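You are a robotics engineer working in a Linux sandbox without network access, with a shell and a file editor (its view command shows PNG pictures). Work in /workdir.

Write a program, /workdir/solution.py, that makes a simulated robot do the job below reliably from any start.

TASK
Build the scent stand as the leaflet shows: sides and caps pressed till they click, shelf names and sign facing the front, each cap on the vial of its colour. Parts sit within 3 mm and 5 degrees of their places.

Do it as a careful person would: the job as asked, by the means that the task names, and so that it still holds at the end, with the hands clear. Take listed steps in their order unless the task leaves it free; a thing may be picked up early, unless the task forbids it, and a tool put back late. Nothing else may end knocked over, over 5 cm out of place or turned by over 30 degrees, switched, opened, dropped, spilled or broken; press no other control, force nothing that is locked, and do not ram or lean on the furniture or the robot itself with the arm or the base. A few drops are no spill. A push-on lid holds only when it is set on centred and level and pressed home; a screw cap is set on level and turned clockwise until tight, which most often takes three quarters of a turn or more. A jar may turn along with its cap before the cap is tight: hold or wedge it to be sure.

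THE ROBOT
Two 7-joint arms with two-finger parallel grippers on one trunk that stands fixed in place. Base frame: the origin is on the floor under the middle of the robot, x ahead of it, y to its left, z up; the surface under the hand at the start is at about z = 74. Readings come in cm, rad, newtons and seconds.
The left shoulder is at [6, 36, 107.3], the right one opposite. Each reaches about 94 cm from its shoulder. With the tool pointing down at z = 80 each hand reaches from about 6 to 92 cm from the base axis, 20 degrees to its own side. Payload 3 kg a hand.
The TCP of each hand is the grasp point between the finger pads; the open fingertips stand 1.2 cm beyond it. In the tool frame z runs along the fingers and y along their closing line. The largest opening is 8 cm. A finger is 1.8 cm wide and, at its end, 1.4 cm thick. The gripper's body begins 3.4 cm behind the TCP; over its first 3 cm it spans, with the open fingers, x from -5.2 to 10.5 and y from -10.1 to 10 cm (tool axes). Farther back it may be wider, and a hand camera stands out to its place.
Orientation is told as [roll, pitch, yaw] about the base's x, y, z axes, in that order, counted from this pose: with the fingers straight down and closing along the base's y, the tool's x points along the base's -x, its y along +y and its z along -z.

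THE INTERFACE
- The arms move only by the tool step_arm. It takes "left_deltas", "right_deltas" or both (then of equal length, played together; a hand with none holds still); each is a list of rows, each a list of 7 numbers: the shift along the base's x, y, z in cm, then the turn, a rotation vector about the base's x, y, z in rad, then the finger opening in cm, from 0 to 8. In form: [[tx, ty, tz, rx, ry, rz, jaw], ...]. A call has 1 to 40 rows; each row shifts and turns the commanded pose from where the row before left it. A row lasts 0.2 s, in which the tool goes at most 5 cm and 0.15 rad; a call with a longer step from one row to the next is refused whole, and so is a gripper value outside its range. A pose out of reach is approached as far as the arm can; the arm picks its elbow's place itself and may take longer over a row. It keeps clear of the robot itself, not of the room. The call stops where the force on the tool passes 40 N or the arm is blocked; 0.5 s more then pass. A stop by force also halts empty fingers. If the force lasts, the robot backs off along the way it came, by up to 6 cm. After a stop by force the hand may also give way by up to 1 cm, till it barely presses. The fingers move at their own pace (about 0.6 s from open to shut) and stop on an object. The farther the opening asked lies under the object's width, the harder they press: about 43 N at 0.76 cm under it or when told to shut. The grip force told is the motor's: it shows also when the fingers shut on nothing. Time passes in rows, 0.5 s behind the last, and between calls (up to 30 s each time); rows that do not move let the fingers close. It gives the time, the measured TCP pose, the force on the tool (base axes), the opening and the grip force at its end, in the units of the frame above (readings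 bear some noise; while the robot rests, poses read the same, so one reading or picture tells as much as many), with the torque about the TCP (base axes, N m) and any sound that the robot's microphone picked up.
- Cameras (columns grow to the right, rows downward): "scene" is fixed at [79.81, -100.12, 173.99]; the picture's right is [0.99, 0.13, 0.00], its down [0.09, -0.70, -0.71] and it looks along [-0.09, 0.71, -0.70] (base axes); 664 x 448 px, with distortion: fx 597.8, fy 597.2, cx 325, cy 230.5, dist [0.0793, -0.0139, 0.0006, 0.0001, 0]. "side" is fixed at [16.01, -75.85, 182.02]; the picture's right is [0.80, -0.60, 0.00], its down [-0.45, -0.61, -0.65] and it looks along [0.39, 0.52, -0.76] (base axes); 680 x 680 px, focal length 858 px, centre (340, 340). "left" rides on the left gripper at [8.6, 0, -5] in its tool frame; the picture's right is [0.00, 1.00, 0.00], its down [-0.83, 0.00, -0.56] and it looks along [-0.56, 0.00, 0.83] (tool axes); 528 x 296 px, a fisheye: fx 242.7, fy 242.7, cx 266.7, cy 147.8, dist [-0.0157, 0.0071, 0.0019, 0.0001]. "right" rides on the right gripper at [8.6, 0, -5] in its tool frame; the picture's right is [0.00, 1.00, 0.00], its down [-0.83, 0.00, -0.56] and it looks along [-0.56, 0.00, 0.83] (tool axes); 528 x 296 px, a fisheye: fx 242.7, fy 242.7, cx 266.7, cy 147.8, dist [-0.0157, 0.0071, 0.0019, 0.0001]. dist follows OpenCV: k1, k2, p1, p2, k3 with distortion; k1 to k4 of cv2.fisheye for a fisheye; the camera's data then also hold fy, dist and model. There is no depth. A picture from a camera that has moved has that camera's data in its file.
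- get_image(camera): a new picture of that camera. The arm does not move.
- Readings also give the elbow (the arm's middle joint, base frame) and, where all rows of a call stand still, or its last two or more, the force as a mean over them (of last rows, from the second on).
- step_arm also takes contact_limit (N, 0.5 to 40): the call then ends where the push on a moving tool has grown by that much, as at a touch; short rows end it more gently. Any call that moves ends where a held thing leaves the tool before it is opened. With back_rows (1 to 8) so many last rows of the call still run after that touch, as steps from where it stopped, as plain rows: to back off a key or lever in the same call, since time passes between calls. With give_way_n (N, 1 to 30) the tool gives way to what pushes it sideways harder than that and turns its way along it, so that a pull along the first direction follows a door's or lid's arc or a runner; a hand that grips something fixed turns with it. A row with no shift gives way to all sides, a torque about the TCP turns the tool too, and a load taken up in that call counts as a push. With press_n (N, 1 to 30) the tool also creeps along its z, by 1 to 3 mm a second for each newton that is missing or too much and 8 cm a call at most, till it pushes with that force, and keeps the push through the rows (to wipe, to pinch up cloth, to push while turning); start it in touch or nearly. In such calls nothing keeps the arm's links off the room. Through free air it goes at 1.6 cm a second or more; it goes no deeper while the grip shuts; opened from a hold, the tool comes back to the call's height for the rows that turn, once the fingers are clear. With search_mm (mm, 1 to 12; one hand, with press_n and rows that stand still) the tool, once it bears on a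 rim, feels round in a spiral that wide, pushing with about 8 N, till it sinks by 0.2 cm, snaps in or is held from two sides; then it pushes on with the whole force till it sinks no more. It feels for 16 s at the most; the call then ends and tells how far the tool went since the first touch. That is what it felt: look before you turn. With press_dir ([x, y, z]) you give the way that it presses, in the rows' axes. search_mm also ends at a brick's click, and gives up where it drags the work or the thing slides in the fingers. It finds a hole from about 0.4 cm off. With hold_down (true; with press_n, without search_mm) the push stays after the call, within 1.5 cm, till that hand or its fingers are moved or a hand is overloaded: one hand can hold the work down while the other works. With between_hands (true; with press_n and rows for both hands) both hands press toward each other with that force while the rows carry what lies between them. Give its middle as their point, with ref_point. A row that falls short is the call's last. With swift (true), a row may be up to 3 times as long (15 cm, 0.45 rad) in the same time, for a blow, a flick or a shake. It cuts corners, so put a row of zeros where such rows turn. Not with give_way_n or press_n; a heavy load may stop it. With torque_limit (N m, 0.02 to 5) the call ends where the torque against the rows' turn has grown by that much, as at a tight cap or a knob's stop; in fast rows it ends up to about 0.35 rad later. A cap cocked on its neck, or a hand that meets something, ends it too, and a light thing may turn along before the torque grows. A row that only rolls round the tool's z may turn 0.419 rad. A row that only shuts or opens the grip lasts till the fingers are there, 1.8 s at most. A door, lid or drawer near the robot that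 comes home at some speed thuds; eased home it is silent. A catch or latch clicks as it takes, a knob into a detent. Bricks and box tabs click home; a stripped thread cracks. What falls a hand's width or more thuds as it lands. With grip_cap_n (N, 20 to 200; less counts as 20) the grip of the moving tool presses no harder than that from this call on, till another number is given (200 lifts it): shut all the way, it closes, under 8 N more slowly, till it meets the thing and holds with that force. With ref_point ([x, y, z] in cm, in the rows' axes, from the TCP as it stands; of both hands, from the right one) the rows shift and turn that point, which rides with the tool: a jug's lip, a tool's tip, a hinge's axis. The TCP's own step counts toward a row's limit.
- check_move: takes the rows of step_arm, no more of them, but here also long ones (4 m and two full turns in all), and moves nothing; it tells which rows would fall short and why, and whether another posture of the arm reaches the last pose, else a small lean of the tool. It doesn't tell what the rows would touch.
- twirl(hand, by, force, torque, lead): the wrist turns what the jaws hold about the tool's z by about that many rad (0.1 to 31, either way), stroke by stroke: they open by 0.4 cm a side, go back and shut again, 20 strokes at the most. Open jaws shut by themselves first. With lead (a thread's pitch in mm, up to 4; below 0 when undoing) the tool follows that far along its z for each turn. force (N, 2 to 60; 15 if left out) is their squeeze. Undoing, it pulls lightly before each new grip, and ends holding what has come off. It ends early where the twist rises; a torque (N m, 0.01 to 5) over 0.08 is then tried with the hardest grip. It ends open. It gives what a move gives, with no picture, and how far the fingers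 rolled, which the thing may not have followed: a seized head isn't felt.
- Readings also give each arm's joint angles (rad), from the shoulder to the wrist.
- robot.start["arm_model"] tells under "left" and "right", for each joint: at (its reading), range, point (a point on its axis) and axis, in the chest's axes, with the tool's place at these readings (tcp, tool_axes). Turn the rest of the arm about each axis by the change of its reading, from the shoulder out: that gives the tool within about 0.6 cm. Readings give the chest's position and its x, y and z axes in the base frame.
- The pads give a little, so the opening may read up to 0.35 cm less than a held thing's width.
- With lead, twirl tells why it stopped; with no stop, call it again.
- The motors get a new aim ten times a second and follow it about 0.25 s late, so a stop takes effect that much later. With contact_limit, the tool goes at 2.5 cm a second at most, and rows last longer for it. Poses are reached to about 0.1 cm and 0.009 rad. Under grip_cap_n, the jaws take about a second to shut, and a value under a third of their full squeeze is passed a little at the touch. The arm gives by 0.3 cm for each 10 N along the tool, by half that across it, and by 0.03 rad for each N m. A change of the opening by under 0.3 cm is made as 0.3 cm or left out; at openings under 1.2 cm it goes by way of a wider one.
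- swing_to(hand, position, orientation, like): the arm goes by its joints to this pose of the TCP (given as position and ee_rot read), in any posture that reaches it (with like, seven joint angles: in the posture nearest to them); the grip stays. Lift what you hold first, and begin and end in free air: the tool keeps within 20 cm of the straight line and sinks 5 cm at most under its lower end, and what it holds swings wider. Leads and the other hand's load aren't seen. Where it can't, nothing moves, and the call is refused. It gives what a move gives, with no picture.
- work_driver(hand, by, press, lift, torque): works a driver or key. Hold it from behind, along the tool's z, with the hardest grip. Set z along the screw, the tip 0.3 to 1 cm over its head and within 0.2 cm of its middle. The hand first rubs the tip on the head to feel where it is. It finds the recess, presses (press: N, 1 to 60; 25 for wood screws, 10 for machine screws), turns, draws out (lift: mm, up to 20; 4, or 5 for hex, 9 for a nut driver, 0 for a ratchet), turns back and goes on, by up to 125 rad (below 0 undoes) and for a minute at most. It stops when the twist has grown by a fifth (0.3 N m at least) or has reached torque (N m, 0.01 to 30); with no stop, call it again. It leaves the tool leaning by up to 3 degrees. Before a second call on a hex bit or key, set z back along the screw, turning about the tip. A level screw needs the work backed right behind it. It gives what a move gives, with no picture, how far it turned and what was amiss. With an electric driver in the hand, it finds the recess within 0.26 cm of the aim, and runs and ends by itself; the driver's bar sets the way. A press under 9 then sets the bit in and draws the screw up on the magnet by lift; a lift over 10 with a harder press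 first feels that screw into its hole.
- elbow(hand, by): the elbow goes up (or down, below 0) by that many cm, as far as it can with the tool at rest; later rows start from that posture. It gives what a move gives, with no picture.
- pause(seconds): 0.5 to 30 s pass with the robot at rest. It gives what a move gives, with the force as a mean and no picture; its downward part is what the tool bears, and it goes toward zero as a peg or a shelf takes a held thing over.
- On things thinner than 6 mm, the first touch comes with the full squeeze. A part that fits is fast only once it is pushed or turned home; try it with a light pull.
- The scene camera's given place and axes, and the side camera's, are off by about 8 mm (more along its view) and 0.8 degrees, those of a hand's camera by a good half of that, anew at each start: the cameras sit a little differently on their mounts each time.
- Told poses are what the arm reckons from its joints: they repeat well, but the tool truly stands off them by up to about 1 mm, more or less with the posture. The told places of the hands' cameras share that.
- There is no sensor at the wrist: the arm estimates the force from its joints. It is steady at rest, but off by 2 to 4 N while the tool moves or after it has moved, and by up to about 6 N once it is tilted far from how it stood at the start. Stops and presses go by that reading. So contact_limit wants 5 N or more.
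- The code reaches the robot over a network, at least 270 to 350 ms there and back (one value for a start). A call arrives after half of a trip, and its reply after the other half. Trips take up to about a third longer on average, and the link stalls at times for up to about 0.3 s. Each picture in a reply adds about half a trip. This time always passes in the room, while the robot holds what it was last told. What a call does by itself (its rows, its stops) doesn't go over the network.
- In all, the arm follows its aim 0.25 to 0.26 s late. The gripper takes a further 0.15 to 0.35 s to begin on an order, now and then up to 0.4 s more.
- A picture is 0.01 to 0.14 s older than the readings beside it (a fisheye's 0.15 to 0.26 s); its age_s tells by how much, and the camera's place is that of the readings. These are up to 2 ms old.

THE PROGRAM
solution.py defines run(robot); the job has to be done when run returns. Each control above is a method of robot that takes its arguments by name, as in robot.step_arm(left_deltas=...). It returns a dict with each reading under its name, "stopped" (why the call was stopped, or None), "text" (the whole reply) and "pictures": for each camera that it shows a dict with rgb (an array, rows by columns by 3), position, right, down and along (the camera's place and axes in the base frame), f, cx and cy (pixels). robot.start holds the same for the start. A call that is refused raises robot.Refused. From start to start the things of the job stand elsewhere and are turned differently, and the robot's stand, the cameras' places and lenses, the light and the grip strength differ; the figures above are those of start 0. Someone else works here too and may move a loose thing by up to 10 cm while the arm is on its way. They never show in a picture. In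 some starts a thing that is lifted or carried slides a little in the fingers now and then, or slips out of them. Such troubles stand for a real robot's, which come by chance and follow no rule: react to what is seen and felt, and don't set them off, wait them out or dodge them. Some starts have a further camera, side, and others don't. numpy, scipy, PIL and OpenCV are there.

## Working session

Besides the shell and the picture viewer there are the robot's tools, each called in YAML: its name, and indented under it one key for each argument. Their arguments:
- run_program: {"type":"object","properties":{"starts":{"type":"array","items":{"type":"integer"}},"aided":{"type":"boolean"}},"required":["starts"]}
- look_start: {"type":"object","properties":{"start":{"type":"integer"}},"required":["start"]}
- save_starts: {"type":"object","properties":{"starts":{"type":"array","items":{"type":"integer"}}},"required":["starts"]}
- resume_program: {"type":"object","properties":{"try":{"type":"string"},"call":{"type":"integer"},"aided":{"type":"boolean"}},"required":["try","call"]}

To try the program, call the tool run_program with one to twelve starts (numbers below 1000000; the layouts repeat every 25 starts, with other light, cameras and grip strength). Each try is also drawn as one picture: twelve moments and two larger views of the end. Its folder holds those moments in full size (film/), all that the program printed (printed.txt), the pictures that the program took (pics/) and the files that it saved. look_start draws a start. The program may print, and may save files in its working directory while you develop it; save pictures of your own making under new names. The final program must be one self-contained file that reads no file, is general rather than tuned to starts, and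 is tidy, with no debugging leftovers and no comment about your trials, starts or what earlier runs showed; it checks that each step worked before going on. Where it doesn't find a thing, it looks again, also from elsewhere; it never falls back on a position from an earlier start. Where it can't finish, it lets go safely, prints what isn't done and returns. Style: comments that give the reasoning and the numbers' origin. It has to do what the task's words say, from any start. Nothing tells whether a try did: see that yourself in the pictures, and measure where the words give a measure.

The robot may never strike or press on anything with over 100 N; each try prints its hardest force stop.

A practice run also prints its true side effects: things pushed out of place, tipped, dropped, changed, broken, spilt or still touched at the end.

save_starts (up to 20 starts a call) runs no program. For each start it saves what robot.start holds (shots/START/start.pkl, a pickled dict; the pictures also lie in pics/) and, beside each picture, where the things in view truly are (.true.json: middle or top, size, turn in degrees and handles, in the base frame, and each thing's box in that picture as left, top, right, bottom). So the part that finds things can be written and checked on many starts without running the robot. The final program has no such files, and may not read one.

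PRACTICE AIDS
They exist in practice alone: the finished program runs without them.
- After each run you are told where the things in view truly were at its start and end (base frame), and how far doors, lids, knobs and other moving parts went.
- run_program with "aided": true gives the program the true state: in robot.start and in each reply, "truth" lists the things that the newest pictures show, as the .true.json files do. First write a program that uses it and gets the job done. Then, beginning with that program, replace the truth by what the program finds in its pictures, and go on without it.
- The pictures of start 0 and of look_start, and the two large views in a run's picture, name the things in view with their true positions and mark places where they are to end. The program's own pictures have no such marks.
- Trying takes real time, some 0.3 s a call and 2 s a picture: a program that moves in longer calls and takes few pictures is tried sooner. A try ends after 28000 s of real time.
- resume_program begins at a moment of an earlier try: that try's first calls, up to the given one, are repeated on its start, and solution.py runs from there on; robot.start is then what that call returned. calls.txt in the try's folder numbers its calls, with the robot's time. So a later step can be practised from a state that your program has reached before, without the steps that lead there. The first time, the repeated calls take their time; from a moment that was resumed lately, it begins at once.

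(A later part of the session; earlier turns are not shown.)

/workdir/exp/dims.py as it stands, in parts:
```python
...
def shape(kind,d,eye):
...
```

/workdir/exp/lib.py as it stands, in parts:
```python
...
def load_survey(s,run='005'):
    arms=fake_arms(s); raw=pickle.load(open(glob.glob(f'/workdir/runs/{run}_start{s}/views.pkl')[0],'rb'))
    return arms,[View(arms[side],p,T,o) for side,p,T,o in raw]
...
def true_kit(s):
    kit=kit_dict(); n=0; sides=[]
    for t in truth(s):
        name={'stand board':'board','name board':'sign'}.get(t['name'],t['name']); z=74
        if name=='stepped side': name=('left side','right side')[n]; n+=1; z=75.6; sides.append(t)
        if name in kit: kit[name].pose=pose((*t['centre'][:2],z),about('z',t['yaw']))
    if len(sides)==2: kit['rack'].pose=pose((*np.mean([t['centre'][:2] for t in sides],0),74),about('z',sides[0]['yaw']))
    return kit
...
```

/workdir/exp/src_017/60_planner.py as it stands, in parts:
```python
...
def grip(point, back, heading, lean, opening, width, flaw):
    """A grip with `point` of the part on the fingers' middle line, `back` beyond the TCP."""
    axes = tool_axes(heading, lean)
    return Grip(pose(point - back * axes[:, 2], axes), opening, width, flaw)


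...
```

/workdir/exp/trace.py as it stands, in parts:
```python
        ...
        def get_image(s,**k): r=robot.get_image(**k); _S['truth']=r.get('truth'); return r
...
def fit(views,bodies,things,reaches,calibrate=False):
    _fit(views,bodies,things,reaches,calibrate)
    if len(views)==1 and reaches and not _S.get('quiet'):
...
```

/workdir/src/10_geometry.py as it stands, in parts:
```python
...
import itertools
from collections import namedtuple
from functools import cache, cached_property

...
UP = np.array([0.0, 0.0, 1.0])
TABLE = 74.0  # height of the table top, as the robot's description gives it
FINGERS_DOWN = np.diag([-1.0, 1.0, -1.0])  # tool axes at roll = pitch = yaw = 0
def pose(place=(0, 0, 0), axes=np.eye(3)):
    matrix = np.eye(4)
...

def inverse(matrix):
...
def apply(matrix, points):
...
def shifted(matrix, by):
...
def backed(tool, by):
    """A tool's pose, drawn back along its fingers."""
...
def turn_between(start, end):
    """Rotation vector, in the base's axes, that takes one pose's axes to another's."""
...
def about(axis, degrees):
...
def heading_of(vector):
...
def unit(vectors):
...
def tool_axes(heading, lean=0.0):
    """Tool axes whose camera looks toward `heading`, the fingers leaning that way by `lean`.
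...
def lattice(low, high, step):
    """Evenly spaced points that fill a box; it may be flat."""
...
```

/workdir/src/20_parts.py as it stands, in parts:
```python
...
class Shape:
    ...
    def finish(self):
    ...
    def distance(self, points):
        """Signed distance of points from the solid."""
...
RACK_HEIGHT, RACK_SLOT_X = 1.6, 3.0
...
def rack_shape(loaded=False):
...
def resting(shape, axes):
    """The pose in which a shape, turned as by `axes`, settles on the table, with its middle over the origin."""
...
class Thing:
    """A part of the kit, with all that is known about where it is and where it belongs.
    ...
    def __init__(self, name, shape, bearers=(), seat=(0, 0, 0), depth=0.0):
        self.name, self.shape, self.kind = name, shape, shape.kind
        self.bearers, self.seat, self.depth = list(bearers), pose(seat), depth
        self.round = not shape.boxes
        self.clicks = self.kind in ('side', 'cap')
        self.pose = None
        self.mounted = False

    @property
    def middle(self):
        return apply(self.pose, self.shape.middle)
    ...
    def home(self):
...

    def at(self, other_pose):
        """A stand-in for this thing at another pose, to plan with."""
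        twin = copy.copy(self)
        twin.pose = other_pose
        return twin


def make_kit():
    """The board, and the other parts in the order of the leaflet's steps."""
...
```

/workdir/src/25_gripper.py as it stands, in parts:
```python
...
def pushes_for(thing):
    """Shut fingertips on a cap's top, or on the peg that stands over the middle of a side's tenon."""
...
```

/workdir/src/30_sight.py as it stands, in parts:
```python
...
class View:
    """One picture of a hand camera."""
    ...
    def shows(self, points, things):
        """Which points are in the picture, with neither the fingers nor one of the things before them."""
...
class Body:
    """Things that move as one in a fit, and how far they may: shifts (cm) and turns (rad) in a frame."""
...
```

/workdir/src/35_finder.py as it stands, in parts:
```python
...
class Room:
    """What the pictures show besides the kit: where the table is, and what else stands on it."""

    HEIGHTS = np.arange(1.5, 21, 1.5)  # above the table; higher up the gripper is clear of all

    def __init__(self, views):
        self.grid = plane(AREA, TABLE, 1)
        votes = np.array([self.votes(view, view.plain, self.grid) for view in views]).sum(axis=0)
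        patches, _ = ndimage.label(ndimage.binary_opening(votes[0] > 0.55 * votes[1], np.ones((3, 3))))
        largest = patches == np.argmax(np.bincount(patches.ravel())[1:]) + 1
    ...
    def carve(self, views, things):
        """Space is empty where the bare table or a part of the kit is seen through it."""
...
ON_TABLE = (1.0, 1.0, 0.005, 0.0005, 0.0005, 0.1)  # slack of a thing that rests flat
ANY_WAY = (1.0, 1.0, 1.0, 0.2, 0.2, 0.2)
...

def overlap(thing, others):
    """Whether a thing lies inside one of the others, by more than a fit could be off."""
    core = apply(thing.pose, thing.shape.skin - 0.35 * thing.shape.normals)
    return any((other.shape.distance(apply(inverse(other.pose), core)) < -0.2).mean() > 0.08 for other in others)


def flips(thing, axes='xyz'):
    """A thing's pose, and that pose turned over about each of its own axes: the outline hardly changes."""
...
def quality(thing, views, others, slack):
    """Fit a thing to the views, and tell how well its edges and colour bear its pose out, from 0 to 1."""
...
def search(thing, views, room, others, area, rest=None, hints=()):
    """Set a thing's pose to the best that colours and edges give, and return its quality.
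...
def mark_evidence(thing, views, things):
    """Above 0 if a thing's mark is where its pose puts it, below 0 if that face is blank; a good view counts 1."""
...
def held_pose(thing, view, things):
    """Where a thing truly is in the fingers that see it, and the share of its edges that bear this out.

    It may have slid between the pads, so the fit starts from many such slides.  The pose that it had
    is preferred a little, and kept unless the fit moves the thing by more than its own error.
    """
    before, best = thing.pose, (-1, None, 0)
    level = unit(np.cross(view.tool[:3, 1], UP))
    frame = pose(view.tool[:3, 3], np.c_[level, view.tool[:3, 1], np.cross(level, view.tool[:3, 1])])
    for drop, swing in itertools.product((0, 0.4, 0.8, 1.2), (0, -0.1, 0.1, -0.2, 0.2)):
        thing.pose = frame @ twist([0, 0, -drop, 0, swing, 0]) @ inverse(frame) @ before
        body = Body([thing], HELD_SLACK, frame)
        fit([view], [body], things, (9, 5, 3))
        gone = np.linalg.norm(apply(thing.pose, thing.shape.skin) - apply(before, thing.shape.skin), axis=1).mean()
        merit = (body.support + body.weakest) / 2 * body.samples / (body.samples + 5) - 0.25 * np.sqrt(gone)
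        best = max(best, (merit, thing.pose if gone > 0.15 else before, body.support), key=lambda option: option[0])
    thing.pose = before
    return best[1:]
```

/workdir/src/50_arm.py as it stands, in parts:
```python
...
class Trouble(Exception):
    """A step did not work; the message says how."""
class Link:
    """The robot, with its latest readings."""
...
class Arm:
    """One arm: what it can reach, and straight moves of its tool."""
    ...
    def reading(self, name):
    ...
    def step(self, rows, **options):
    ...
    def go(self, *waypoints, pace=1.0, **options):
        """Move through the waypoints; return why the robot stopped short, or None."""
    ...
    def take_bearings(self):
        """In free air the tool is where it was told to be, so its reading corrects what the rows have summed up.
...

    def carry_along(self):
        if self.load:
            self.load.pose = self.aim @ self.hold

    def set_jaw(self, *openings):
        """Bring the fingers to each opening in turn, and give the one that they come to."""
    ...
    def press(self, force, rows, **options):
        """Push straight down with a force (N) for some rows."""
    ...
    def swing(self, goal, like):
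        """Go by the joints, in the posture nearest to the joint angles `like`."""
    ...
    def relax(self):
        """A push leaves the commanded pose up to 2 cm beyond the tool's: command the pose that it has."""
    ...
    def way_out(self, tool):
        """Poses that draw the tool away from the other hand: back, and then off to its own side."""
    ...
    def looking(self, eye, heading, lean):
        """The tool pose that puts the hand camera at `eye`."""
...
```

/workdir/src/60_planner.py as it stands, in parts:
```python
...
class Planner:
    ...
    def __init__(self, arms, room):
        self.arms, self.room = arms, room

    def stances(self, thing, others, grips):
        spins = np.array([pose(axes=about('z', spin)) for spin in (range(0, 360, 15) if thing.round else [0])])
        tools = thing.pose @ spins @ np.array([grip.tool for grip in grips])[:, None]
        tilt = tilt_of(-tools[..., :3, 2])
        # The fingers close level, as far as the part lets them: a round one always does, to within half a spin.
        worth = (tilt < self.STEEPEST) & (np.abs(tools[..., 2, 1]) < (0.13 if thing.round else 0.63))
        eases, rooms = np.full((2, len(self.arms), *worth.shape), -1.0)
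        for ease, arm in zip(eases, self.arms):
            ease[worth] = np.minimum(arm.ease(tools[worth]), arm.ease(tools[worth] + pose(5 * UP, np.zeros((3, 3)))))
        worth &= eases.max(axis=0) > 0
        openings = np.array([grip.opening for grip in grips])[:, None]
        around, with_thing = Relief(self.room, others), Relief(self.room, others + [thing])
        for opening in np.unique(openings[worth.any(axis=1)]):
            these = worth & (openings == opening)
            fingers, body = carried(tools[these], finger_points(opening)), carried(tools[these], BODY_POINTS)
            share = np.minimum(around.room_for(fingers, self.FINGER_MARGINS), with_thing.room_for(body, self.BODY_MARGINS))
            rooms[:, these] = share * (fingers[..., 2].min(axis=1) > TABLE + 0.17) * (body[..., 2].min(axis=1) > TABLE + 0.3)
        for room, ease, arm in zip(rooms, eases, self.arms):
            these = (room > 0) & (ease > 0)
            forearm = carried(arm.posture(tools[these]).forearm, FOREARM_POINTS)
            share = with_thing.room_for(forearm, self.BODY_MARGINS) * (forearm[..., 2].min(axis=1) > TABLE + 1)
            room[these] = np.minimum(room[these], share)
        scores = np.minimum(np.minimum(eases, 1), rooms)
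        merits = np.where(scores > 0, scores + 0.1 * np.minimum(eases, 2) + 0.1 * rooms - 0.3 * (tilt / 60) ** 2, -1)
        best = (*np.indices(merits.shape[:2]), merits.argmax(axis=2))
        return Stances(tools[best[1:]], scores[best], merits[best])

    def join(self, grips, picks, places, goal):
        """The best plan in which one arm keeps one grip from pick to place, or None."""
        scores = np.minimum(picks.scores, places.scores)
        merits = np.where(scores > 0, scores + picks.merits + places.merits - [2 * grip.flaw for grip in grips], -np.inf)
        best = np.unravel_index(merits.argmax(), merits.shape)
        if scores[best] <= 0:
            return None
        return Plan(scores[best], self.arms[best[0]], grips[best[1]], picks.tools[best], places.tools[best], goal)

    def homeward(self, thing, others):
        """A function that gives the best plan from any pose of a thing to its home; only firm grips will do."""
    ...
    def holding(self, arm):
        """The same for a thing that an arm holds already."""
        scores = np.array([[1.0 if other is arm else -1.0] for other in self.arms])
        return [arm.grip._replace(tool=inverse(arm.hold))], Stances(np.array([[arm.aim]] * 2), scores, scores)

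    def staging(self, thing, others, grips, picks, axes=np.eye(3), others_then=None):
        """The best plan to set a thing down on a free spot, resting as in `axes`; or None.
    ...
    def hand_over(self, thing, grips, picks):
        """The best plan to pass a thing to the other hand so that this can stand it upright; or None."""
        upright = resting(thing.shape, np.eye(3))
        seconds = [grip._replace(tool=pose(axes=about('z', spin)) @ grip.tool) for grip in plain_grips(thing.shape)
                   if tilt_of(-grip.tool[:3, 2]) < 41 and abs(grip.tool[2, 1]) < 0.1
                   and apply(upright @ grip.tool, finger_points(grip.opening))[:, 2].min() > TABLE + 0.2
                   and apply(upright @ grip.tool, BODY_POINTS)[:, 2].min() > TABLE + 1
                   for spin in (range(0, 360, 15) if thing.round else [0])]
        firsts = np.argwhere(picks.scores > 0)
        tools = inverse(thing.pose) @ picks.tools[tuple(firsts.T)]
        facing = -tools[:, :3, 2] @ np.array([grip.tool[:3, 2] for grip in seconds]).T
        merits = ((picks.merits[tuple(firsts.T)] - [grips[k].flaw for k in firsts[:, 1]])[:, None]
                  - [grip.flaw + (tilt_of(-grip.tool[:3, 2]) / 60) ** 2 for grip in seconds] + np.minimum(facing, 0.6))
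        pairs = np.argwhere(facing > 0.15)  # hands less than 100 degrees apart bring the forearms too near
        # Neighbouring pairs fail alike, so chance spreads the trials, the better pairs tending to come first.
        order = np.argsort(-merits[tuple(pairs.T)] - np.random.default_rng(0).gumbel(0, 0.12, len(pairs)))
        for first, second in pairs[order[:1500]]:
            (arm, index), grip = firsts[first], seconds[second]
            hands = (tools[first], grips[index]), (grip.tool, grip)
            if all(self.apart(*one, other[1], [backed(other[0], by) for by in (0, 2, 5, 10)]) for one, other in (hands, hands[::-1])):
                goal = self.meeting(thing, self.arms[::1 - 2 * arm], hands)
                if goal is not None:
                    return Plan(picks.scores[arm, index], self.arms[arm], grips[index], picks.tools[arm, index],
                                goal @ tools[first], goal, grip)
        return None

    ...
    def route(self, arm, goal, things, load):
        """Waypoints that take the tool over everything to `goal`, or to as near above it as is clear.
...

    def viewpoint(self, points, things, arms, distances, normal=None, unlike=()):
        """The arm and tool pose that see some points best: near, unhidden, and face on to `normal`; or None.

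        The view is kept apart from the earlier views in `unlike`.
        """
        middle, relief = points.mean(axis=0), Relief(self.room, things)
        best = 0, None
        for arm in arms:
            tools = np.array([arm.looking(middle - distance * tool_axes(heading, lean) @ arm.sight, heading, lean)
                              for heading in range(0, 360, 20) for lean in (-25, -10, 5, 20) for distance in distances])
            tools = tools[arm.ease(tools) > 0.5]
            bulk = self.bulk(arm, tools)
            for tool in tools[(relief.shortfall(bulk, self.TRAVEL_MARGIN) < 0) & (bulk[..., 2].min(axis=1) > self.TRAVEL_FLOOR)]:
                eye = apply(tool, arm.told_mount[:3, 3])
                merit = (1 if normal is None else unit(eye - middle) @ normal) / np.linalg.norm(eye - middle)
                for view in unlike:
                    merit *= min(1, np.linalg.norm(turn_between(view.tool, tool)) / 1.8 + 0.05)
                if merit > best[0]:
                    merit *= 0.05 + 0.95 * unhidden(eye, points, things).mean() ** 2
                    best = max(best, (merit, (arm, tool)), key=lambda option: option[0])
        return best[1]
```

```bash
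cd /workdir && cat > src/70_scene.py <<'EOF'
# ---------------------------------------------------------------------------
# Keeping track of the scene
# ---------------------------------------------------------------------------

def area_around(point, reach):
    return np.clip(point[:2] + [[-reach], [reach]], *AREA)


class Scene:
    """The things on the table, and the moves that the arms make to look at them."""

    PARK = (28, 58, 112)  # beside the trunk, high above the table, clear of the other arm
    # Camera place, heading and lean for the left hand; the right hand's are their mirror images.
    # Together they see all of AREA from above, and its middle from four sides.
    SURVEY = (((50, 22, 118), 0, -22), ((40, 2, 104), 10, 8), ((64, -6, 106), 75, -8),
              ((62, 42, 108), -70, -2), ((80, 12, 112), -165, -12))
    # Qualities of a pose: worth a nearer look; better than any wrong thing gets; as good as a plain view gives.
    LIKELY, FOUND, SURE = 0.15, 0.3, 0.55
    NEAR_SLACK = (0.4, 0.4, 0.08, 0.002, 0.002, 0.03)  # told tool heights are off by up to 0.1 cm
    NEAR_REACHES = (12, 7, 4, 3)

    def __init__(self, robot):
        self.link = Link(robot)
        self.arms = [Arm(self.link, side) for side in ('right', 'left')]
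        self.board, self.parts = make_kit()
        self.rack = Thing('rack', rack_shape())
        self.room = self.planner = None

    def things(self, *without):
        return [thing for thing in [self.board, self.rack] + self.parts if thing.pose is not None and thing not in without]

    @property
    def stand(self):
        return [thing for thing in self.things() if thing.mounted]

    @property
    def loads(self):
        return [arm.load for arm in self.arms]

    def other(self, arm):
        return self.arms[arm is self.arms[0]]

    def move(self, arm, *waypoints, **options):
        """Move the tool and what it holds; any stop on the way is trouble."""
        stopped = arm.go(*waypoints, **options)
        arm.take_bearings()
        if arm.load:
            arm.load.pose = arm.aim @ arm.hold
            arm.check_load()
        if stopped:
            raise Trouble(f'the {arm.side} arm {stopped}')

    def fly(self, arm, goal):
        """Go over everything to `goal`, or to as near above it as is clear."""
        load = apply(arm.hold, arm.load.shape.skin) if arm.load else np.zeros((0, 3))
        if self.planner:
            waypoints = self.planner.route(arm, goal, self.things(*self.loads), load)
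        else:  # nothing is known of the table yet: keep well above it
            waypoints = [shifted(arm.aim, max(0, 106 - arm.aim[2, 3]) * UP), goal]
        self.move(arm, *waypoints, pace=0.7 if arm.load else 1)

    def parking(self, arm):
        return pose(np.multiply(self.PARK, (1, arm.sign, 1)), tool_axes(0))

    def park(self, arm):
        if np.linalg.norm(arm.aim[:3, 3] - self.parking(arm)[:3, 3]) > 1:
            self.fly(arm, self.parking(arm))

    def travel(self, arm, goal):
        """Fly, once the other arm has made way."""
        self.park(self.other(arm))
        self.fly(arm, goal)

    def look(self, arm):
        picture = self.link.robot.get_image(camera=arm.side)['pictures'][arm.side]
        return View(arm, picture, arm.pose, arm.reading('opening'))

    def look_from(self, arm, tool):
        arm.jaw = 8.0
        self.travel(arm, tool)
        return self.look(arm)

    def look_at(self, points, distances, count, arms=None, normal=None, unlike=()):
        """Up to `count` views of some points, from different sides."""
        views, arms = [], [arm for arm in arms or self.arms if not arm.load]
        for _ in range(count):
            viewpoint = self.planner.viewpoint(points, self.things(), arms, distances, normal, [*unlike, *views])
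            views += [self.look_from(*viewpoint)] if viewpoint else []
        return views

    def overview(self):
        """Views of the whole table."""
        return [self.look_from(arm, arm.looking(np.multiply(eye, (1, arm.sign, 1)), heading * arm.sign, lean))
                for arm in self.arms if not arm.load for eye, heading, lean in self.SURVEY]

    def find(self, thing, views, area=AREA, rest=None, hints=(), least=FOUND):
        """Search the views for a thing and give the quality of the find; a thing that is not found has no pose."""
        found = search(thing, views, self.room, self.things(thing), area, rest, hints)
        if found < least:
            thing.pose = None
        return found * (found >= least)

    def survey(self):
        """Find the whole kit, and learn how the hand cameras sit on their mounts."""
        views, upright = self.overview(), pose(TABLE * UP)
        self.room = Room(views)
        # The large flat parts come first: the cameras' first correction rests on them.
        for thing in [self.board] + [part for part in self.parts if part.kind == 'shelf']:
            self.find(thing, views, rest=upright)
        self.calibrate(views)
        # The sides stand in a rack, and are found more surely together with it.
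        loaded = Thing('rack', rack_shape(loaded=True))
        if self.find(loaded, views, rest=upright):
            self.rack.pose = loaded.pose
            # The side next to the board is taken first, so that it is out of the way of the other.
            places = [loaded.pose @ pose((x, 0, RACK_HEIGHT)) for x in (-RACK_SLOT_X, RACK_SLOT_X)]
            for side, place in zip(self.parts, sorted(places, key=lambda place: place[1, 3])):
                side.pose = place
        for part in self.parts:
            if part.pose is None:
                self.find(part, views, rest=upright)
        self.calibrate(views)
        self.room.carve(views, self.things())
        self.planner = Planner(self.arms, self.room)
        for thing in [self.board] + self.parts:
            if thing.pose is None:
                self.seek(thing, views)
        # Near views from all sides tell a camera's offset from that of the things it sees.
        near = [view for arm in self.arms for view in self.look_at(self.board.middle[None] + UP, (20, 24), 3, [arm])]
        self.calibrate(views + near)
        for thing in self.things():
            if thing.shape.mark and not thing.round:
                self.tell_faces(thing, views + near, 'z')
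        self.calibrate(views + near)
        self.room.carve(near, self.things())

    def calibrate(self, views):
        bodies = [Body([thing], ON_TABLE) for thing in self.things()]
        fit(views, bodies, self.things(), (8, 6, 4, 3, 2.5), calibrate=True)

    def tell_faces(self, thing, views, axes):
        """Most parts have the same outline when turned over about one of `axes`: their marks tell the true way."""
        ways, more = [thing.at(way) for way in flips(thing, axes)], []
        normal, ink, blank, _ = thing.shape.mark
        for attempt in range(5):
            evidence = np.array([mark_evidence(way, views + more, self.things()) for way in ways])
            order = np.argsort(-evidence, kind='stable')
            if evidence[order[0]] - evidence[order[1]] > 1.5 or attempt == 4:
                break
            way = ways[order[attempt % 2]]
            more += self.look_at(apply(way.pose, np.vstack([ink, blank])[::5]), (20, 25, 31), 1,
                                 normal=way.pose[:3, :3] @ normal, unlike=more[:-1])
        thing.pose = ways[order[0]].pose

    def seek(self, thing, views, last=None):
        """Find a thing, however it lies: in these views around its `last` pose, else in new ones of the whole table."""
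        hints = [] if last is None else [last] + [thing.home] * bool(thing.bearers)
        for everywhere in (False, True):
            views = views + self.overview() if everywhere else views
            area = AREA if everywhere or last is None else area_around(apply(last, thing.shape.middle), 22)
            found = self.find(thing, views, area, hints=hints, least=self.LIKELY)
            if 0 < found < self.SURE or found and everywhere:
                distances = np.array([20, 26]) + thing.shape.radius
                views = views + self.look_at(apply(thing.pose, thing.shape.skin[::9]), distances, 3)
                found = self.find(thing, views[-5:], area_around(thing.middle, thing.shape.radius + 4), hints=[thing.pose])
            if found:
                if thing.shape.mark:
                    self.tell_faces(thing, views, 'xyz')
                return
        raise Trouble(f'the {thing.name} is not to be found')

    def refit(self, things, views):
        """Let the views correct where things that move as one stand; tell whether they are there at all."""
        body, before = Body(things, self.NEAR_SLACK), [thing.pose for thing in things]
        fit(views, [body], self.things(), self.NEAR_REACHES)
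        # What is there meets two thirds of its edges or more, what is not meets a fifth by chance.
        there = body.support > 0.5 and body.weakest > 0.3
        for thing, old in zip(things, before):
            thing.pose = thing.pose if there else old
        return there

    def follow_stand(self, views):
        """Correct where the stand is.  If it was moved, its uppermost plank shows where to; it does not turn round."""
        if self.refit(self.stand, views):
            return
        top = [thing for thing in self.stand if thing.kind in ('board', 'shelf')][-1]
        found = top.at(None)
        if search(found, views, self.room, self.things(*self.stand), area_around(top.middle, 25), top.pose) > self.LIKELY:
            motion = max((way @ inverse(top.pose) for way in flips(found, 'z')), key=lambda motion: motion[0, 0])
            for thing in self.stand:
                thing.pose = motion @ thing.pose
        if not self.refit(self.stand, views):
            raise Trouble('the stand is not to be found')

    def review(self, centre, lost=()):
        """Look at a place from four sides, check all that should be there, and seek what is not, or is `lost`."""
        last = {thing: thing.pose for thing in lost}
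        for thing in last:
            thing.pose = None
        views = self.look_at(np.r_[centre[:2], TABLE + 3] + lattice((-8, -8, 0), (8, 8, 0), 4), (32, 38), 4)
        near = [thing for thing in self.things(*self.loads) if np.linalg.norm((thing.middle - centre)[:2]) < 22]
        if self.board in near:
            self.follow_stand(views)
        for thing in near:
            twin = thing.at(thing.pose)
            if thing is self.board or thing.clicks and thing.mounted or shown_share(thing, views, self.things()) < 0.1:
                continue
            if quality(twin, views, self.things(thing), ANY_WAY) < self.FOUND or twin.gap_to(thing.pose) > 0.5:
                last[thing], thing.pose, thing.mounted = thing.pose, None, False
        for thing, old in last.items():
            if thing is self.rack:  # only an obstacle, so it is not worth a longer search
                self.find(thing, views, area_around(old[:3, 3], 22), old)
            else:
                self.seek(thing, views, old)
        self.room.carve(views, self.things())


EOF
cat > src/80_job.py <<'EOF'
# ---------------------------------------------------------------------------
# Handling the parts
# ---------------------------------------------------------------------------

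class Hands(Scene):
    """Taking, setting down and mounting one part; each step checks itself and raises Trouble if it failed."""

    HOVER = 6.0  # a part is looked at from at least this far above its grip
    TOUCH = 7.0  # N; the arm's force estimate is off by up to 4 N while it moves
    PRESS = 30   # N; the most that the robot's own press gives
    SEATED = 0.5  # cm; a part that is not home lies at least twice this off it, on a peg or a rim

    def __init__(self, robot):
        super().__init__(robot)
        self.subject = None  # the part that is being handled

    def hover_over(self, thing, arm, grip, tool):
        """Bring the fingers over a thing, look at it, and give `tool` corrected by what is seen."""
        self.subject, believed, arm.jaw = thing, thing.pose, grip.opening
        self.travel(arm, shifted(tool, self.HOVER * UP))
        if not self.refit([thing], [self.look(arm)]):
            raise Trouble(f'the {thing.name} is not where it was')
        thing.pose[2, 3] = (thing.pose[2, 3] + believed[2, 3]) / 2  # one view from above tells heights poorly
        return thing.pose @ inverse(believed) @ tool

    def descend(self, arm, tool, to):
        """Move level till over a tool pose, then down to `to` cm above it."""
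        self.move(arm, shifted(tool, max(to, arm.aim[2, 3] - tool[2, 3]) * UP), shifted(tool, to * UP), pace=0.3)

    def take(self, thing, plan):
        arm, tool = plan.arm, self.hover_over(thing, plan.arm, plan.grip, plan.pick)
        near = shifted(tool, 2.5 * unit(UP - tool[2, 1] * tool[:3, 1]))  # the last bit goes along the pads
        self.descend(arm, near, self.HOVER - 2.5)
        self.move(arm, near, tool, pace=0.3, contact_limit=self.TOUCH)
        self.shut(arm, thing, plan.grip, tool)
        self.move(arm, shifted(arm.aim, 2.5 * UP), pace=0.25)

    def shut(self, arm, thing, grip, tool):
        # Shut at full speed, a finger would strike the part; steps of 0.45 cm make the touch gentle.
        opening = arm.set_jaw(*(grip.width + np.array([0.9, 0.45, 0])), 0)
        if not -0.7 < opening - grip.width < 0.4:  # the pads give
            arm.set_jaw(max(grip.opening, opening))
            raise Trouble(f'the fingers missed the {thing.name}')
        off = (inverse(arm.pose) @ tool)[:3, 3] * (1, 0, 1)  # along y the fingers have centred it
        arm.load, arm.hold, arm.grip = thing, pose(off) @ inverse(tool) @ thing.pose, grip

    def let_go(self, arm):
        arm.load = None
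        arm.set_jaw(arm.grip.opening)
        self.rise(arm)

    def rise(self, arm):
        arm.relax()
        self.move(arm, shifted(arm.aim, self.HOVER * UP), pace=0.3)

    def see_load(self, arm):
        """Correct the pose in which an arm holds its load; give the view, and whether the load was recognised."""
        view = self.look(arm)
        arm.load.pose = view.tool @ arm.hold
        arm.load.pose, support = held_pose(arm.load, view, self.things())
        arm.hold = inverse(view.tool) @ arm.load.pose
        return view, support > 0.33

    def aimed(self, arm, goal):
        """The tool pose that brings what the arm holds to `goal`; a round thing keeps its spin."""
        if arm.load.round:
            goal = goal @ pose(axes=about('z', heading_of((inverse(goal) @ arm.aim @ arm.hold)[:3, 0])))
        return goal @ inverse(arm.hold)

    def set_down(self, plan):
        arm, thing = plan.arm, plan.arm.load
        self.travel(arm, shifted(plan.place, 3 * UP))
        self.see_load(arm)
        tool = self.aimed(arm, plan.goal)
        self.descend(arm, tool, 3)
        arm.go(shifted(tool, -0.3 * UP), pace=0.3, contact_limit=self.TOUCH)
        thing.pose = tool @ arm.hold
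        self.let_go(arm)
        if not self.refit([thing], [self.look(arm)]):
            raise Trouble(f'the {thing.name} did not stay where it was set down')

    def put_away(self, arm):
        """Set down what an arm holds: upright if the grip allows that, else as it hangs from the fingers."""
        thing, others = arm.load, self.things(arm.load)
        for axes, others_then in ((np.eye(3), others), (FINGERS_DOWN @ arm.hold[:3, :3], None)):
            plan = self.planner.staging(thing, others, *self.planner.holding(arm), axes, others_then)
            if plan:
                return self.set_down(plan)
        raise Trouble(f'there is no room to set the {thing.name} down')

    def hand_over(self, plan):
        """Pass a part to the other hand, which stands it upright."""
        giver, taker, thing = plan.arm, self.other(plan.arm), plan.arm.load
        self.travel(giver, plan.place)
        self.see_load(giver)
        tool, taker.jaw = thing.pose @ plan.second.tool, plan.second.opening
        way = taker.way_out(tool)
        self.fly(taker, way[-1])
        try:
            self.move(taker, way[0], backed(tool, 4), pace=0.5)
            self.move(taker, tool, pace=0.3, contact_limit=self.TOUCH)
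            self.shut(taker, thing, plan.second, tool)
            giver.load = None
            giver.set_jaw(plan.grip.opening)
        finally:  # whichever hand is empty has to leave the way it came
            empty = giver if taker.load else taker
            self.move(empty, backed(empty.aim, 4), *empty.way_out(empty.aim)[[0, -1]], pace=0.4)
        self.put_away(taker)

    def line_up(self, arm):
        """Bring what an arm holds just above its home, by sight; give the tool pose that has it home."""
        part = arm.load
        for _ in range(3):
            view, recognised = self.see_load(arm)
            if not recognised:
                raise Trouble(f'the {part.name} has shifted in the fingers')
            if not self.refit(self.stand, [view]):
                raise Trouble('the stand is not where it was')
            if part.round:  # a vial has 0.1 cm of play in its pocket, a shelf a little less on its pegs
                fit([view], [Body(part.bearers, (0.08, 0.08, 0.03, 0.002, 0.002, 0.005))], self.things(), (4, 3))
            tool = self.aimed(arm, part.home)
            error = np.linalg.norm((tool - arm.aim)[:2, 3]) + 10 * np.linalg.norm(turn_between(arm.aim, tool))
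            self.descend(arm, tool, part.depth + 1.5)
            if error < 0.5:  # a larger correction is worth a look of its own
                break
        return tool

    def insert(self, plan):
        arm, part, clicks = plan.arm, plan.arm.load, self.link.clicks
        self.travel(arm, shifted(plan.place, (part.depth + 2) * UP))
        tool = self.line_up(arm)

        def short():
            part.pose = arm.pose @ arm.hold
            arm.check_load()
            return arm.pose[2, 3] - tool[2, 3]

        # While it presses, the tool gives way sideways: else the tight fits jam.
        arm.go(shifted(tool, -0.1 * UP), pace=0.3, contact_limit=self.TOUCH)
        arm.press(8, 6, give_way_n=2)
        if short() > 0.6 * part.depth:  # it bears on the rim
            arm.press(10, 6, search_mm=4)
        if not -0.8 < short() < 0.6 * part.depth:
            raise Trouble(f'the {part.name} did not go in')
        if part.clicks and self.link.clicks == clicks:
            arm.press(self.PRESS, 12, give_way_n=2)
        part.pose = part.home
        self.let_go(arm)
        view, seen = self.look(arm), part.at(part.home)
        self.refit(self.stand + [part], [view])
        body = Body([seen], np.repeat([0.3, 0.03], 3))
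        fit([view], [body], self.things(part) + [seen], (8, 4, 3))
        if part.clicks and self.link.clicks > clicks:
            part.mounted = True
        elif body.support < 0.5 or seen.gap_to(part.home) > self.SEATED:
            raise Trouble(f'the {part.name} does not sit in its place')
        else:
            part.mounted = not part.clicks

    def push_home(self, part):
        """Push a part that sits in its place with the fingertips till it clicks."""
        pushes, clicks = pushes_for(part), self.link.clicks
        stances = self.planner.stances(part, self.things(part), pushes)
        plan = self.planner.join(pushes, stances, stances, part.home)
        if not plan:
            raise Trouble(f'no hand can get at the {part.name} to press it')
        arm, tool = plan.arm, self.hover_over(part, plan.arm, plan.grip, plan.pick)
        self.descend(arm, tool, 3)
        arm.go(shifted(tool, -0.1 * UP), pace=0.3, contact_limit=self.TOUCH)
        arm.press(self.PRESS, 10, give_way_n=2)
        for _ in range(6):  # 0.1 cm more adds about 3 N, till the robot's own limit of 40 N stops it
            if self.link.clicks > clicks or arm.step([[0, 0, -0.1, 0, 0, 0, 0]])['stopped']:
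                break
        arm.relax()
        self.rise(arm)
        part.pushes += 1
        # What has borne the hardest push twice can only have clicked before, unheard among other noises.
        if self.link.clicks > clicks or part.pushes >= 2:
            part.pose, part.mounted = part.home, True


# ---------------------------------------------------------------------------
# The job
# ---------------------------------------------------------------------------

class Job(Hands):
    ATTEMPTS = 5  # at one step
    STEPS = 7     # for one part: it may have to be cleared of others, stood up, brought nearer, mounted and pushed
    FAIR = 0.35   # a plan that scores less is worth looking for a detour

    @property
    def undone(self):
        return [part for part in self.parts if not part.mounted]

    def make_room(self, part):
        """Set a part aside if the growing stand would put it out of the gripper's reach."""
        earlier = self.parts[:self.parts.index(part)]
        others, then = self.things(part), self.things(part, *earlier) + [thing.at(thing.home) for thing in earlier]
        now, later = (self.planner.picks(part, things) for things in (others, then))
        if later[1].scores.max(initial=0) < min(0.5, now[1].scores.max(initial=0)):
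            plan = self.planner.staging(part, others, *now, others_then=then)
            if plan:
                self.take(part, plan)
                self.set_down(plan)

    def best_plan(self, part):
        """A plan that takes a part home; or else one that stands it where such a plan is to be had."""
        others = self.things(part)
        plan = self.planner.homeward(part, others)(part.pose) if part.upright else None
        if plan and plan.score > self.FAIR:
            return plan, self.insert
        picks = self.planner.picks(part, others)
        detour = self.planner.staging(part, others, *picks, others_then=others)
        if plan and not (detour and detour.score > plan.score + 0.15):
            return plan, self.insert
        passing = None if detour and (part.upright or detour.score > 0.5) else self.planner.hand_over(part, *picks)
        if passing and not (detour and detour.score > passing.score):
            return passing, self.hand_over
        return detour, self.set_down

    def clear_around(self, part):
        """No hand can do anything with a part where it lies: move it, or a loose neighbour, into the open."""
        def gap(thing):
            return part.shape.distance(apply(inverse(part.pose) @ thing.pose, thing.shape.skin)).min()

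        for thing in sorted((thing for thing in self.undone if gap(thing) < 10), key=gap):
            others = self.things(thing)
            plan = self.planner.staging(thing, others, *self.planner.picks(thing, others), thing.pose[:3, :3])
            if plan:
                self.take(thing, plan)
                return self.set_down(plan)
        raise Trouble(f'no hand can get at the {part.name}')

    def advance(self):
        """Bring the first part that is not mounted one step nearer to it."""
        part = self.subject = self.undone[0]
        if part.gap_to(part.home) < self.SEATED * (1 + part.clicks):
            if part.clicks:
                return self.push_home(part)
            part.pose, part.mounted = part.home, True
            return None
        (plan, finish), fallen = self.best_plan(part), not part.upright
        if not plan:
            return self.clear_around(part)
        self.take(part, plan)
        finish(plan)
        if fallen:  # it may have lain on the mark that tells its faces apart
            self.review(part.middle, [part])
        return None

    def clear_hands(self):
        for arm in self.arms:
            try:
                arm.relax()
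                self.park(arm)
            except Trouble:  # the wrist may have wound itself up: rows can't undo that, a swing in free air can
                arm.go(shifted(arm.aim, 15 * UP), pace=0.4)
            arm.swing(self.parking(arm), arm.usual_joints)

    def recover(self):
        """After trouble: get the hands clear, see anew where things are, and set down what is still held."""
        if not self.planner:
            return self.clear_hands()
        self.planner.shunned += [arm.aim for arm in self.arms]
        subject = self.subject or self.board
        centre = self.board.middle if subject.pose is None else subject.middle
        self.clear_hands()
        self.review(centre, [thing for thing in self.undone if thing.pose is None or thing is subject and thing not in self.loads])
        for arm in self.arms:
            if arm.load:
                self.put_away(arm)
        return None

    def persist(self, step, *arguments):
        """Do a step, and after trouble set things right and do it again."""
        for attempt in range(self.ATTEMPTS):
            try:
                if attempt:
                    self.recover()
                return step(*arguments)
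            except Trouble:
                if attempt == self.ATTEMPTS - 1:
                    raise
        return None

    def prepare(self):
        self.persist(self.survey)
        for part in self.parts:
            self.persist(self.make_room, part)

    def build(self):
        """Mount the parts in the leaflet's order, then look the stand over; what is amiss is mounted again."""
        steps = Counter()
        while self.undone:
            part = self.undone[0]
            steps[part] += 1
            if steps[part] > self.STEPS:
                raise Trouble(f'the {part.name} would not go to its place')
            self.persist(self.advance)
            if not self.undone:
                self.subject = None
                self.persist(self.review, self.board.middle)

    def leave(self):
        """End with nothing in the hands and both away from the table."""
        for arm in self.arms:
            with suppress(Trouble):
                if arm.load:
                    self.put_away(arm)
            with suppress(Trouble):
                if arm.load:  # no better place was found than straight below
                    arm.go(shifted(arm.aim, (TABLE - arm.aim[2, 3]) * UP), pace=0.3, contact_limit=self.TOUCH)
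                    self.let_go(arm)
        with suppress(Trouble):
            self.clear_hands()


def run(robot):
    job = Job(robot)
    try:
        job.prepare()
        job.build()
    except Trouble as trouble:
        print(f'Not finished: {trouble}.  Not in place: {", ".join(part.name for part in job.undone) or "nothing known"}.')
    finally:
        job.leave()
EOF
python - <<'EOF'
def sub(path,old,new):
    s=open(path).read(); assert s.count(old)==1,(path,old,s.count(old)); open(path,'w').write(s.replace(old,new))
sub('src/10_geometry.py','from collections import namedtuple\n','from collections import Counter, namedtuple\nfrom contextlib import suppress\n')
sub('src/50_arm.py','''    def carry_along(self):
        if self.load:
            self.load.pose = self.aim @ self.hold
''','''    def check_load(self):
        """Fingers that have shut further than the pads give have lost what they held."""
        if self.reading('opening') < self.grip.width - 0.8:
            lost, self.load = self.load, None
            raise Trouble(f'the {lost.name} slipped out of the fingers')
''')
sub('src/20_parts.py','''        self.mounted = False

''','''        self.mounted = False
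        self.pushes = 0  # how often it was pushed with the fingertips

''')
sub('src/20_parts.py','''    def at(self, other_pose):''','''    def gap_to(self, other_pose):
        """How far any point of it is from where another pose has it; a round thing may be spun."""
        points = self.shape.skin * ((0, 0, 1) if self.round else 1)
        return np.linalg.norm(apply(self.pose, points) - apply(other_pose, points), axis=1).max()

    def at(self, other_pose):''')
sub('src/35_finder.py','''def overlap(thing, others):''','''def shown_share(thing, views, things):
    """The largest share of a thing's skin that one of the views shows; a free view shows about half."""
    skin = apply(thing.pose, thing.shape.skin + 0.05 * thing.shape.normals)
    return max(view.shows(skin, things).mean() for view in views)


def overlap(thing, others):''')
sub('src/35_finder.py','''    level = unit(np.cross(view.tool[:3, 1], UP))
''','''    level = unit(np.cross(view.tool[:3, 1], UP - 0.01 * view.tool[:3, 2]))
''')
sub('src/35_finder.py','thing.pose if gone > 0.15 else before','thing.pose if gone > 0.3 else before')
sub('src/60_planner.py','''        self.arms, self.room = arms, room
''','''        self.arms, self.room = arms, room
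        self.shunned = []  # tool poses at which something went wrong
''')
sub('src/60_planner.py','''        best = (*np.indices(merits.shape[:2])''','''        for shunned in self.shunned:  # what is in the way there may be unknown, so another stance is tried first
            merits -= 0.6 * ((np.linalg.norm((tools - shunned)[..., :2, 3], axis=-1) < 3)
                             & (np.linalg.norm((tools - shunned)[..., :3, :3], axis=(-2, -1)) < 0.7))
        best = (*np.indices(merits.shape[:2])''')
sub('src/60_planner.py','- 0.3 * (tilt / 60) ** 2, -1)','- 0.3 * (tilt / 60) ** 2, -np.inf)')
sub('src/60_planner.py','''        merits = np.where(scores > 0, scores + picks.merits + places.merits - [2 * grip.flaw for grip in grips], -np.inf)
        best = np.unravel_index(merits.argmax(), merits.shape)
        if scores[best] <= 0:
            return None
''','''        if scores.max(initial=0) <= 0:
            return None
        merits = scores + picks.merits + places.merits - [2 * grip.flaw for grip in grips]
        best = np.unravel_index(merits.argmax(), merits.shape)
''')
sub('src/60_planner.py','''        scores = np.array([[1.0 if other is arm else -1.0] for other in self.arms])''','''        scores = np.array([[1 if other is arm else -np.inf] for other in self.arms])''')
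sub('src/60_planner.py','''        upright = resting(thing.shape, np.eye(3))
        seconds''','''        if not grips:
            return None
        upright = resting(thing.shape, np.eye(3))
        seconds''')
sub('src/60_planner.py','''    def viewpoint(self, points, things, arms, distances, normal=None, unlike=()):''','''    def viewpoint(self, points, things, arms, distances, normal, unlike):''')
EOF
cat > exp/t_survey.py <<'EOF'
from exp.lib import *
for s in map(int,sys.argv[1:]):
    t0=time.time(); arms,views=load_survey(s); S=Scene.__new__(Scene); S.arms=list(arms.values()); S.board,S.parts=make_kit(); S.rack=Thing('rack',rack_shape()); S.planner=None
    S.overview=lambda: views; Q={}
    _f=S.find
    def f(t,*a,**k): r=_f(t,*a,**k); Q[t.name]=r; return r
    S.find=f
    class Stop(Exception): pass
    def stop(*a,**k): raise Stop
    S.seek=S.look_at=stop
    try: S.survey()
    except Stop: pass
    K=true_kit(s); E={t.name:np.linalg.norm((t.middle-K[t.name].middle)[:2]) for t in S.things() if K[t.name].pose is not None and t.kind!='side'}
    print(s,'minq %s %.2f'%min(Q.items(),key=lambda x:x[1]),'maxerr %s %.2f'%max(E.items(),key=lambda x:x[1]),'missing',[t.name for t in S.parts if t.pose is None],'%.0fs'%(time.time()-t0),flush=True)
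EOF
./build.sh final; export OMP_NUM_THREADS=1 OPENBLAS_NUM_THREADS=1; (timeout 570 python -m exp.t_survey 0 1 2 3 4 5 6 7 8 9 10 11 12 > /tmp/p1.txt 2>&1 & timeout 570 python -m exp.t_survey 13 14 15 16 17 18 19 20 21 22 23 24 > /tmp/p2.txt 2>&1; wait); cat /tmp/p1.txt /tmp/p2.txt
```

```text
2011 solution.py
UNDEFINED {'choice', 'gumbel', 'uniform', 'default_rng'}
long lines [450, 838, 865, 867, 872, 931, 1139, 1337, 1376, 1953]
0 minq purple vial 0.52 maxerr purple vial 0.13 missing [] 47s
1 minq purple vial 0.47 maxerr blue cap 0.27 missing [] 41s
2 minq red vial 0.56 maxerr blue cap 0.10 missing [] 43s
3 minq cream shelf 0.33 maxerr cream shelf 32.50 missing [] 44s
4 minq cream shelf 0.41 maxerr rack 0.07 missing [] 41s
5 minq red vial 0.57 maxerr yellow vial 0.10 missing [] 45s
6 minq rack 0.52 maxerr orange cap 0.13 missing [] 42s
7 minq red vial 0.51 maxerr blue cap 0.13 missing [] 43s
8 minq purple vial 0.41 maxerr orange vial 0.09 missing [] 47s
9 minq red vial 0.52 maxerr red vial 0.11 missing [] 41s
10 minq red vial 0.51 maxerr purple vial 0.16 missing [] 41s
11 minq board 0.56 maxerr red cap 0.09 missing [] 43s
Traceback (most recent call last):
  File "/workdir/exp/t_survey.py", line 3, in <module>
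    t0=time.time(); arms,views=load_survey(s); S=Scene.__new__(Scene); S.arms=list(arms.values()); S.board,S.parts=make_kit(); S.rack=Thing('rack',rack_shape()); S.planner=None
                               ~~~~~~~~~~~^^^
  File "/workdir/exp/lib.py", line 13, in load_survey
    arms=fake_arms(s); raw=pickle.load(open(glob.glob(f'/workdir/runs/{run}_start{s}/views.pkl')[0],'rb'))
                                            ~~~~~~~~~~~~~~~~~~~~~~~~~~~~~~~~~~~~~~~~~~~~~~~~~~~~^^^
IndexError: list index out of range
Traceback (most recent call last):
  File "/workdir/exp/t_survey.py", line 3, in <module>
    t0=time.time(); arms,views=load_survey(s); S=Scene.__new__(Scene); S.arms=list(arms.values()); S.board,S.parts=make_kit(); S.rack=Thing('rack',rack_shape()); S.planner=None
                               ~~~~~~~~~~~^^^
  File "/workdir/exp/lib.py", line 13, in load_survey
    arms=fake_arms(s); raw=pickle.load(open(glob.glob(f'/workdir/runs/{run}_start{s}/views.pkl')[0],'rb'))
                                            ~~~~~~~~~~~~~~~~~~~~~~~~~~~~~~~~~~~~~~~~~~~~~~~~~~~~^^^
IndexError: list index out of range
```

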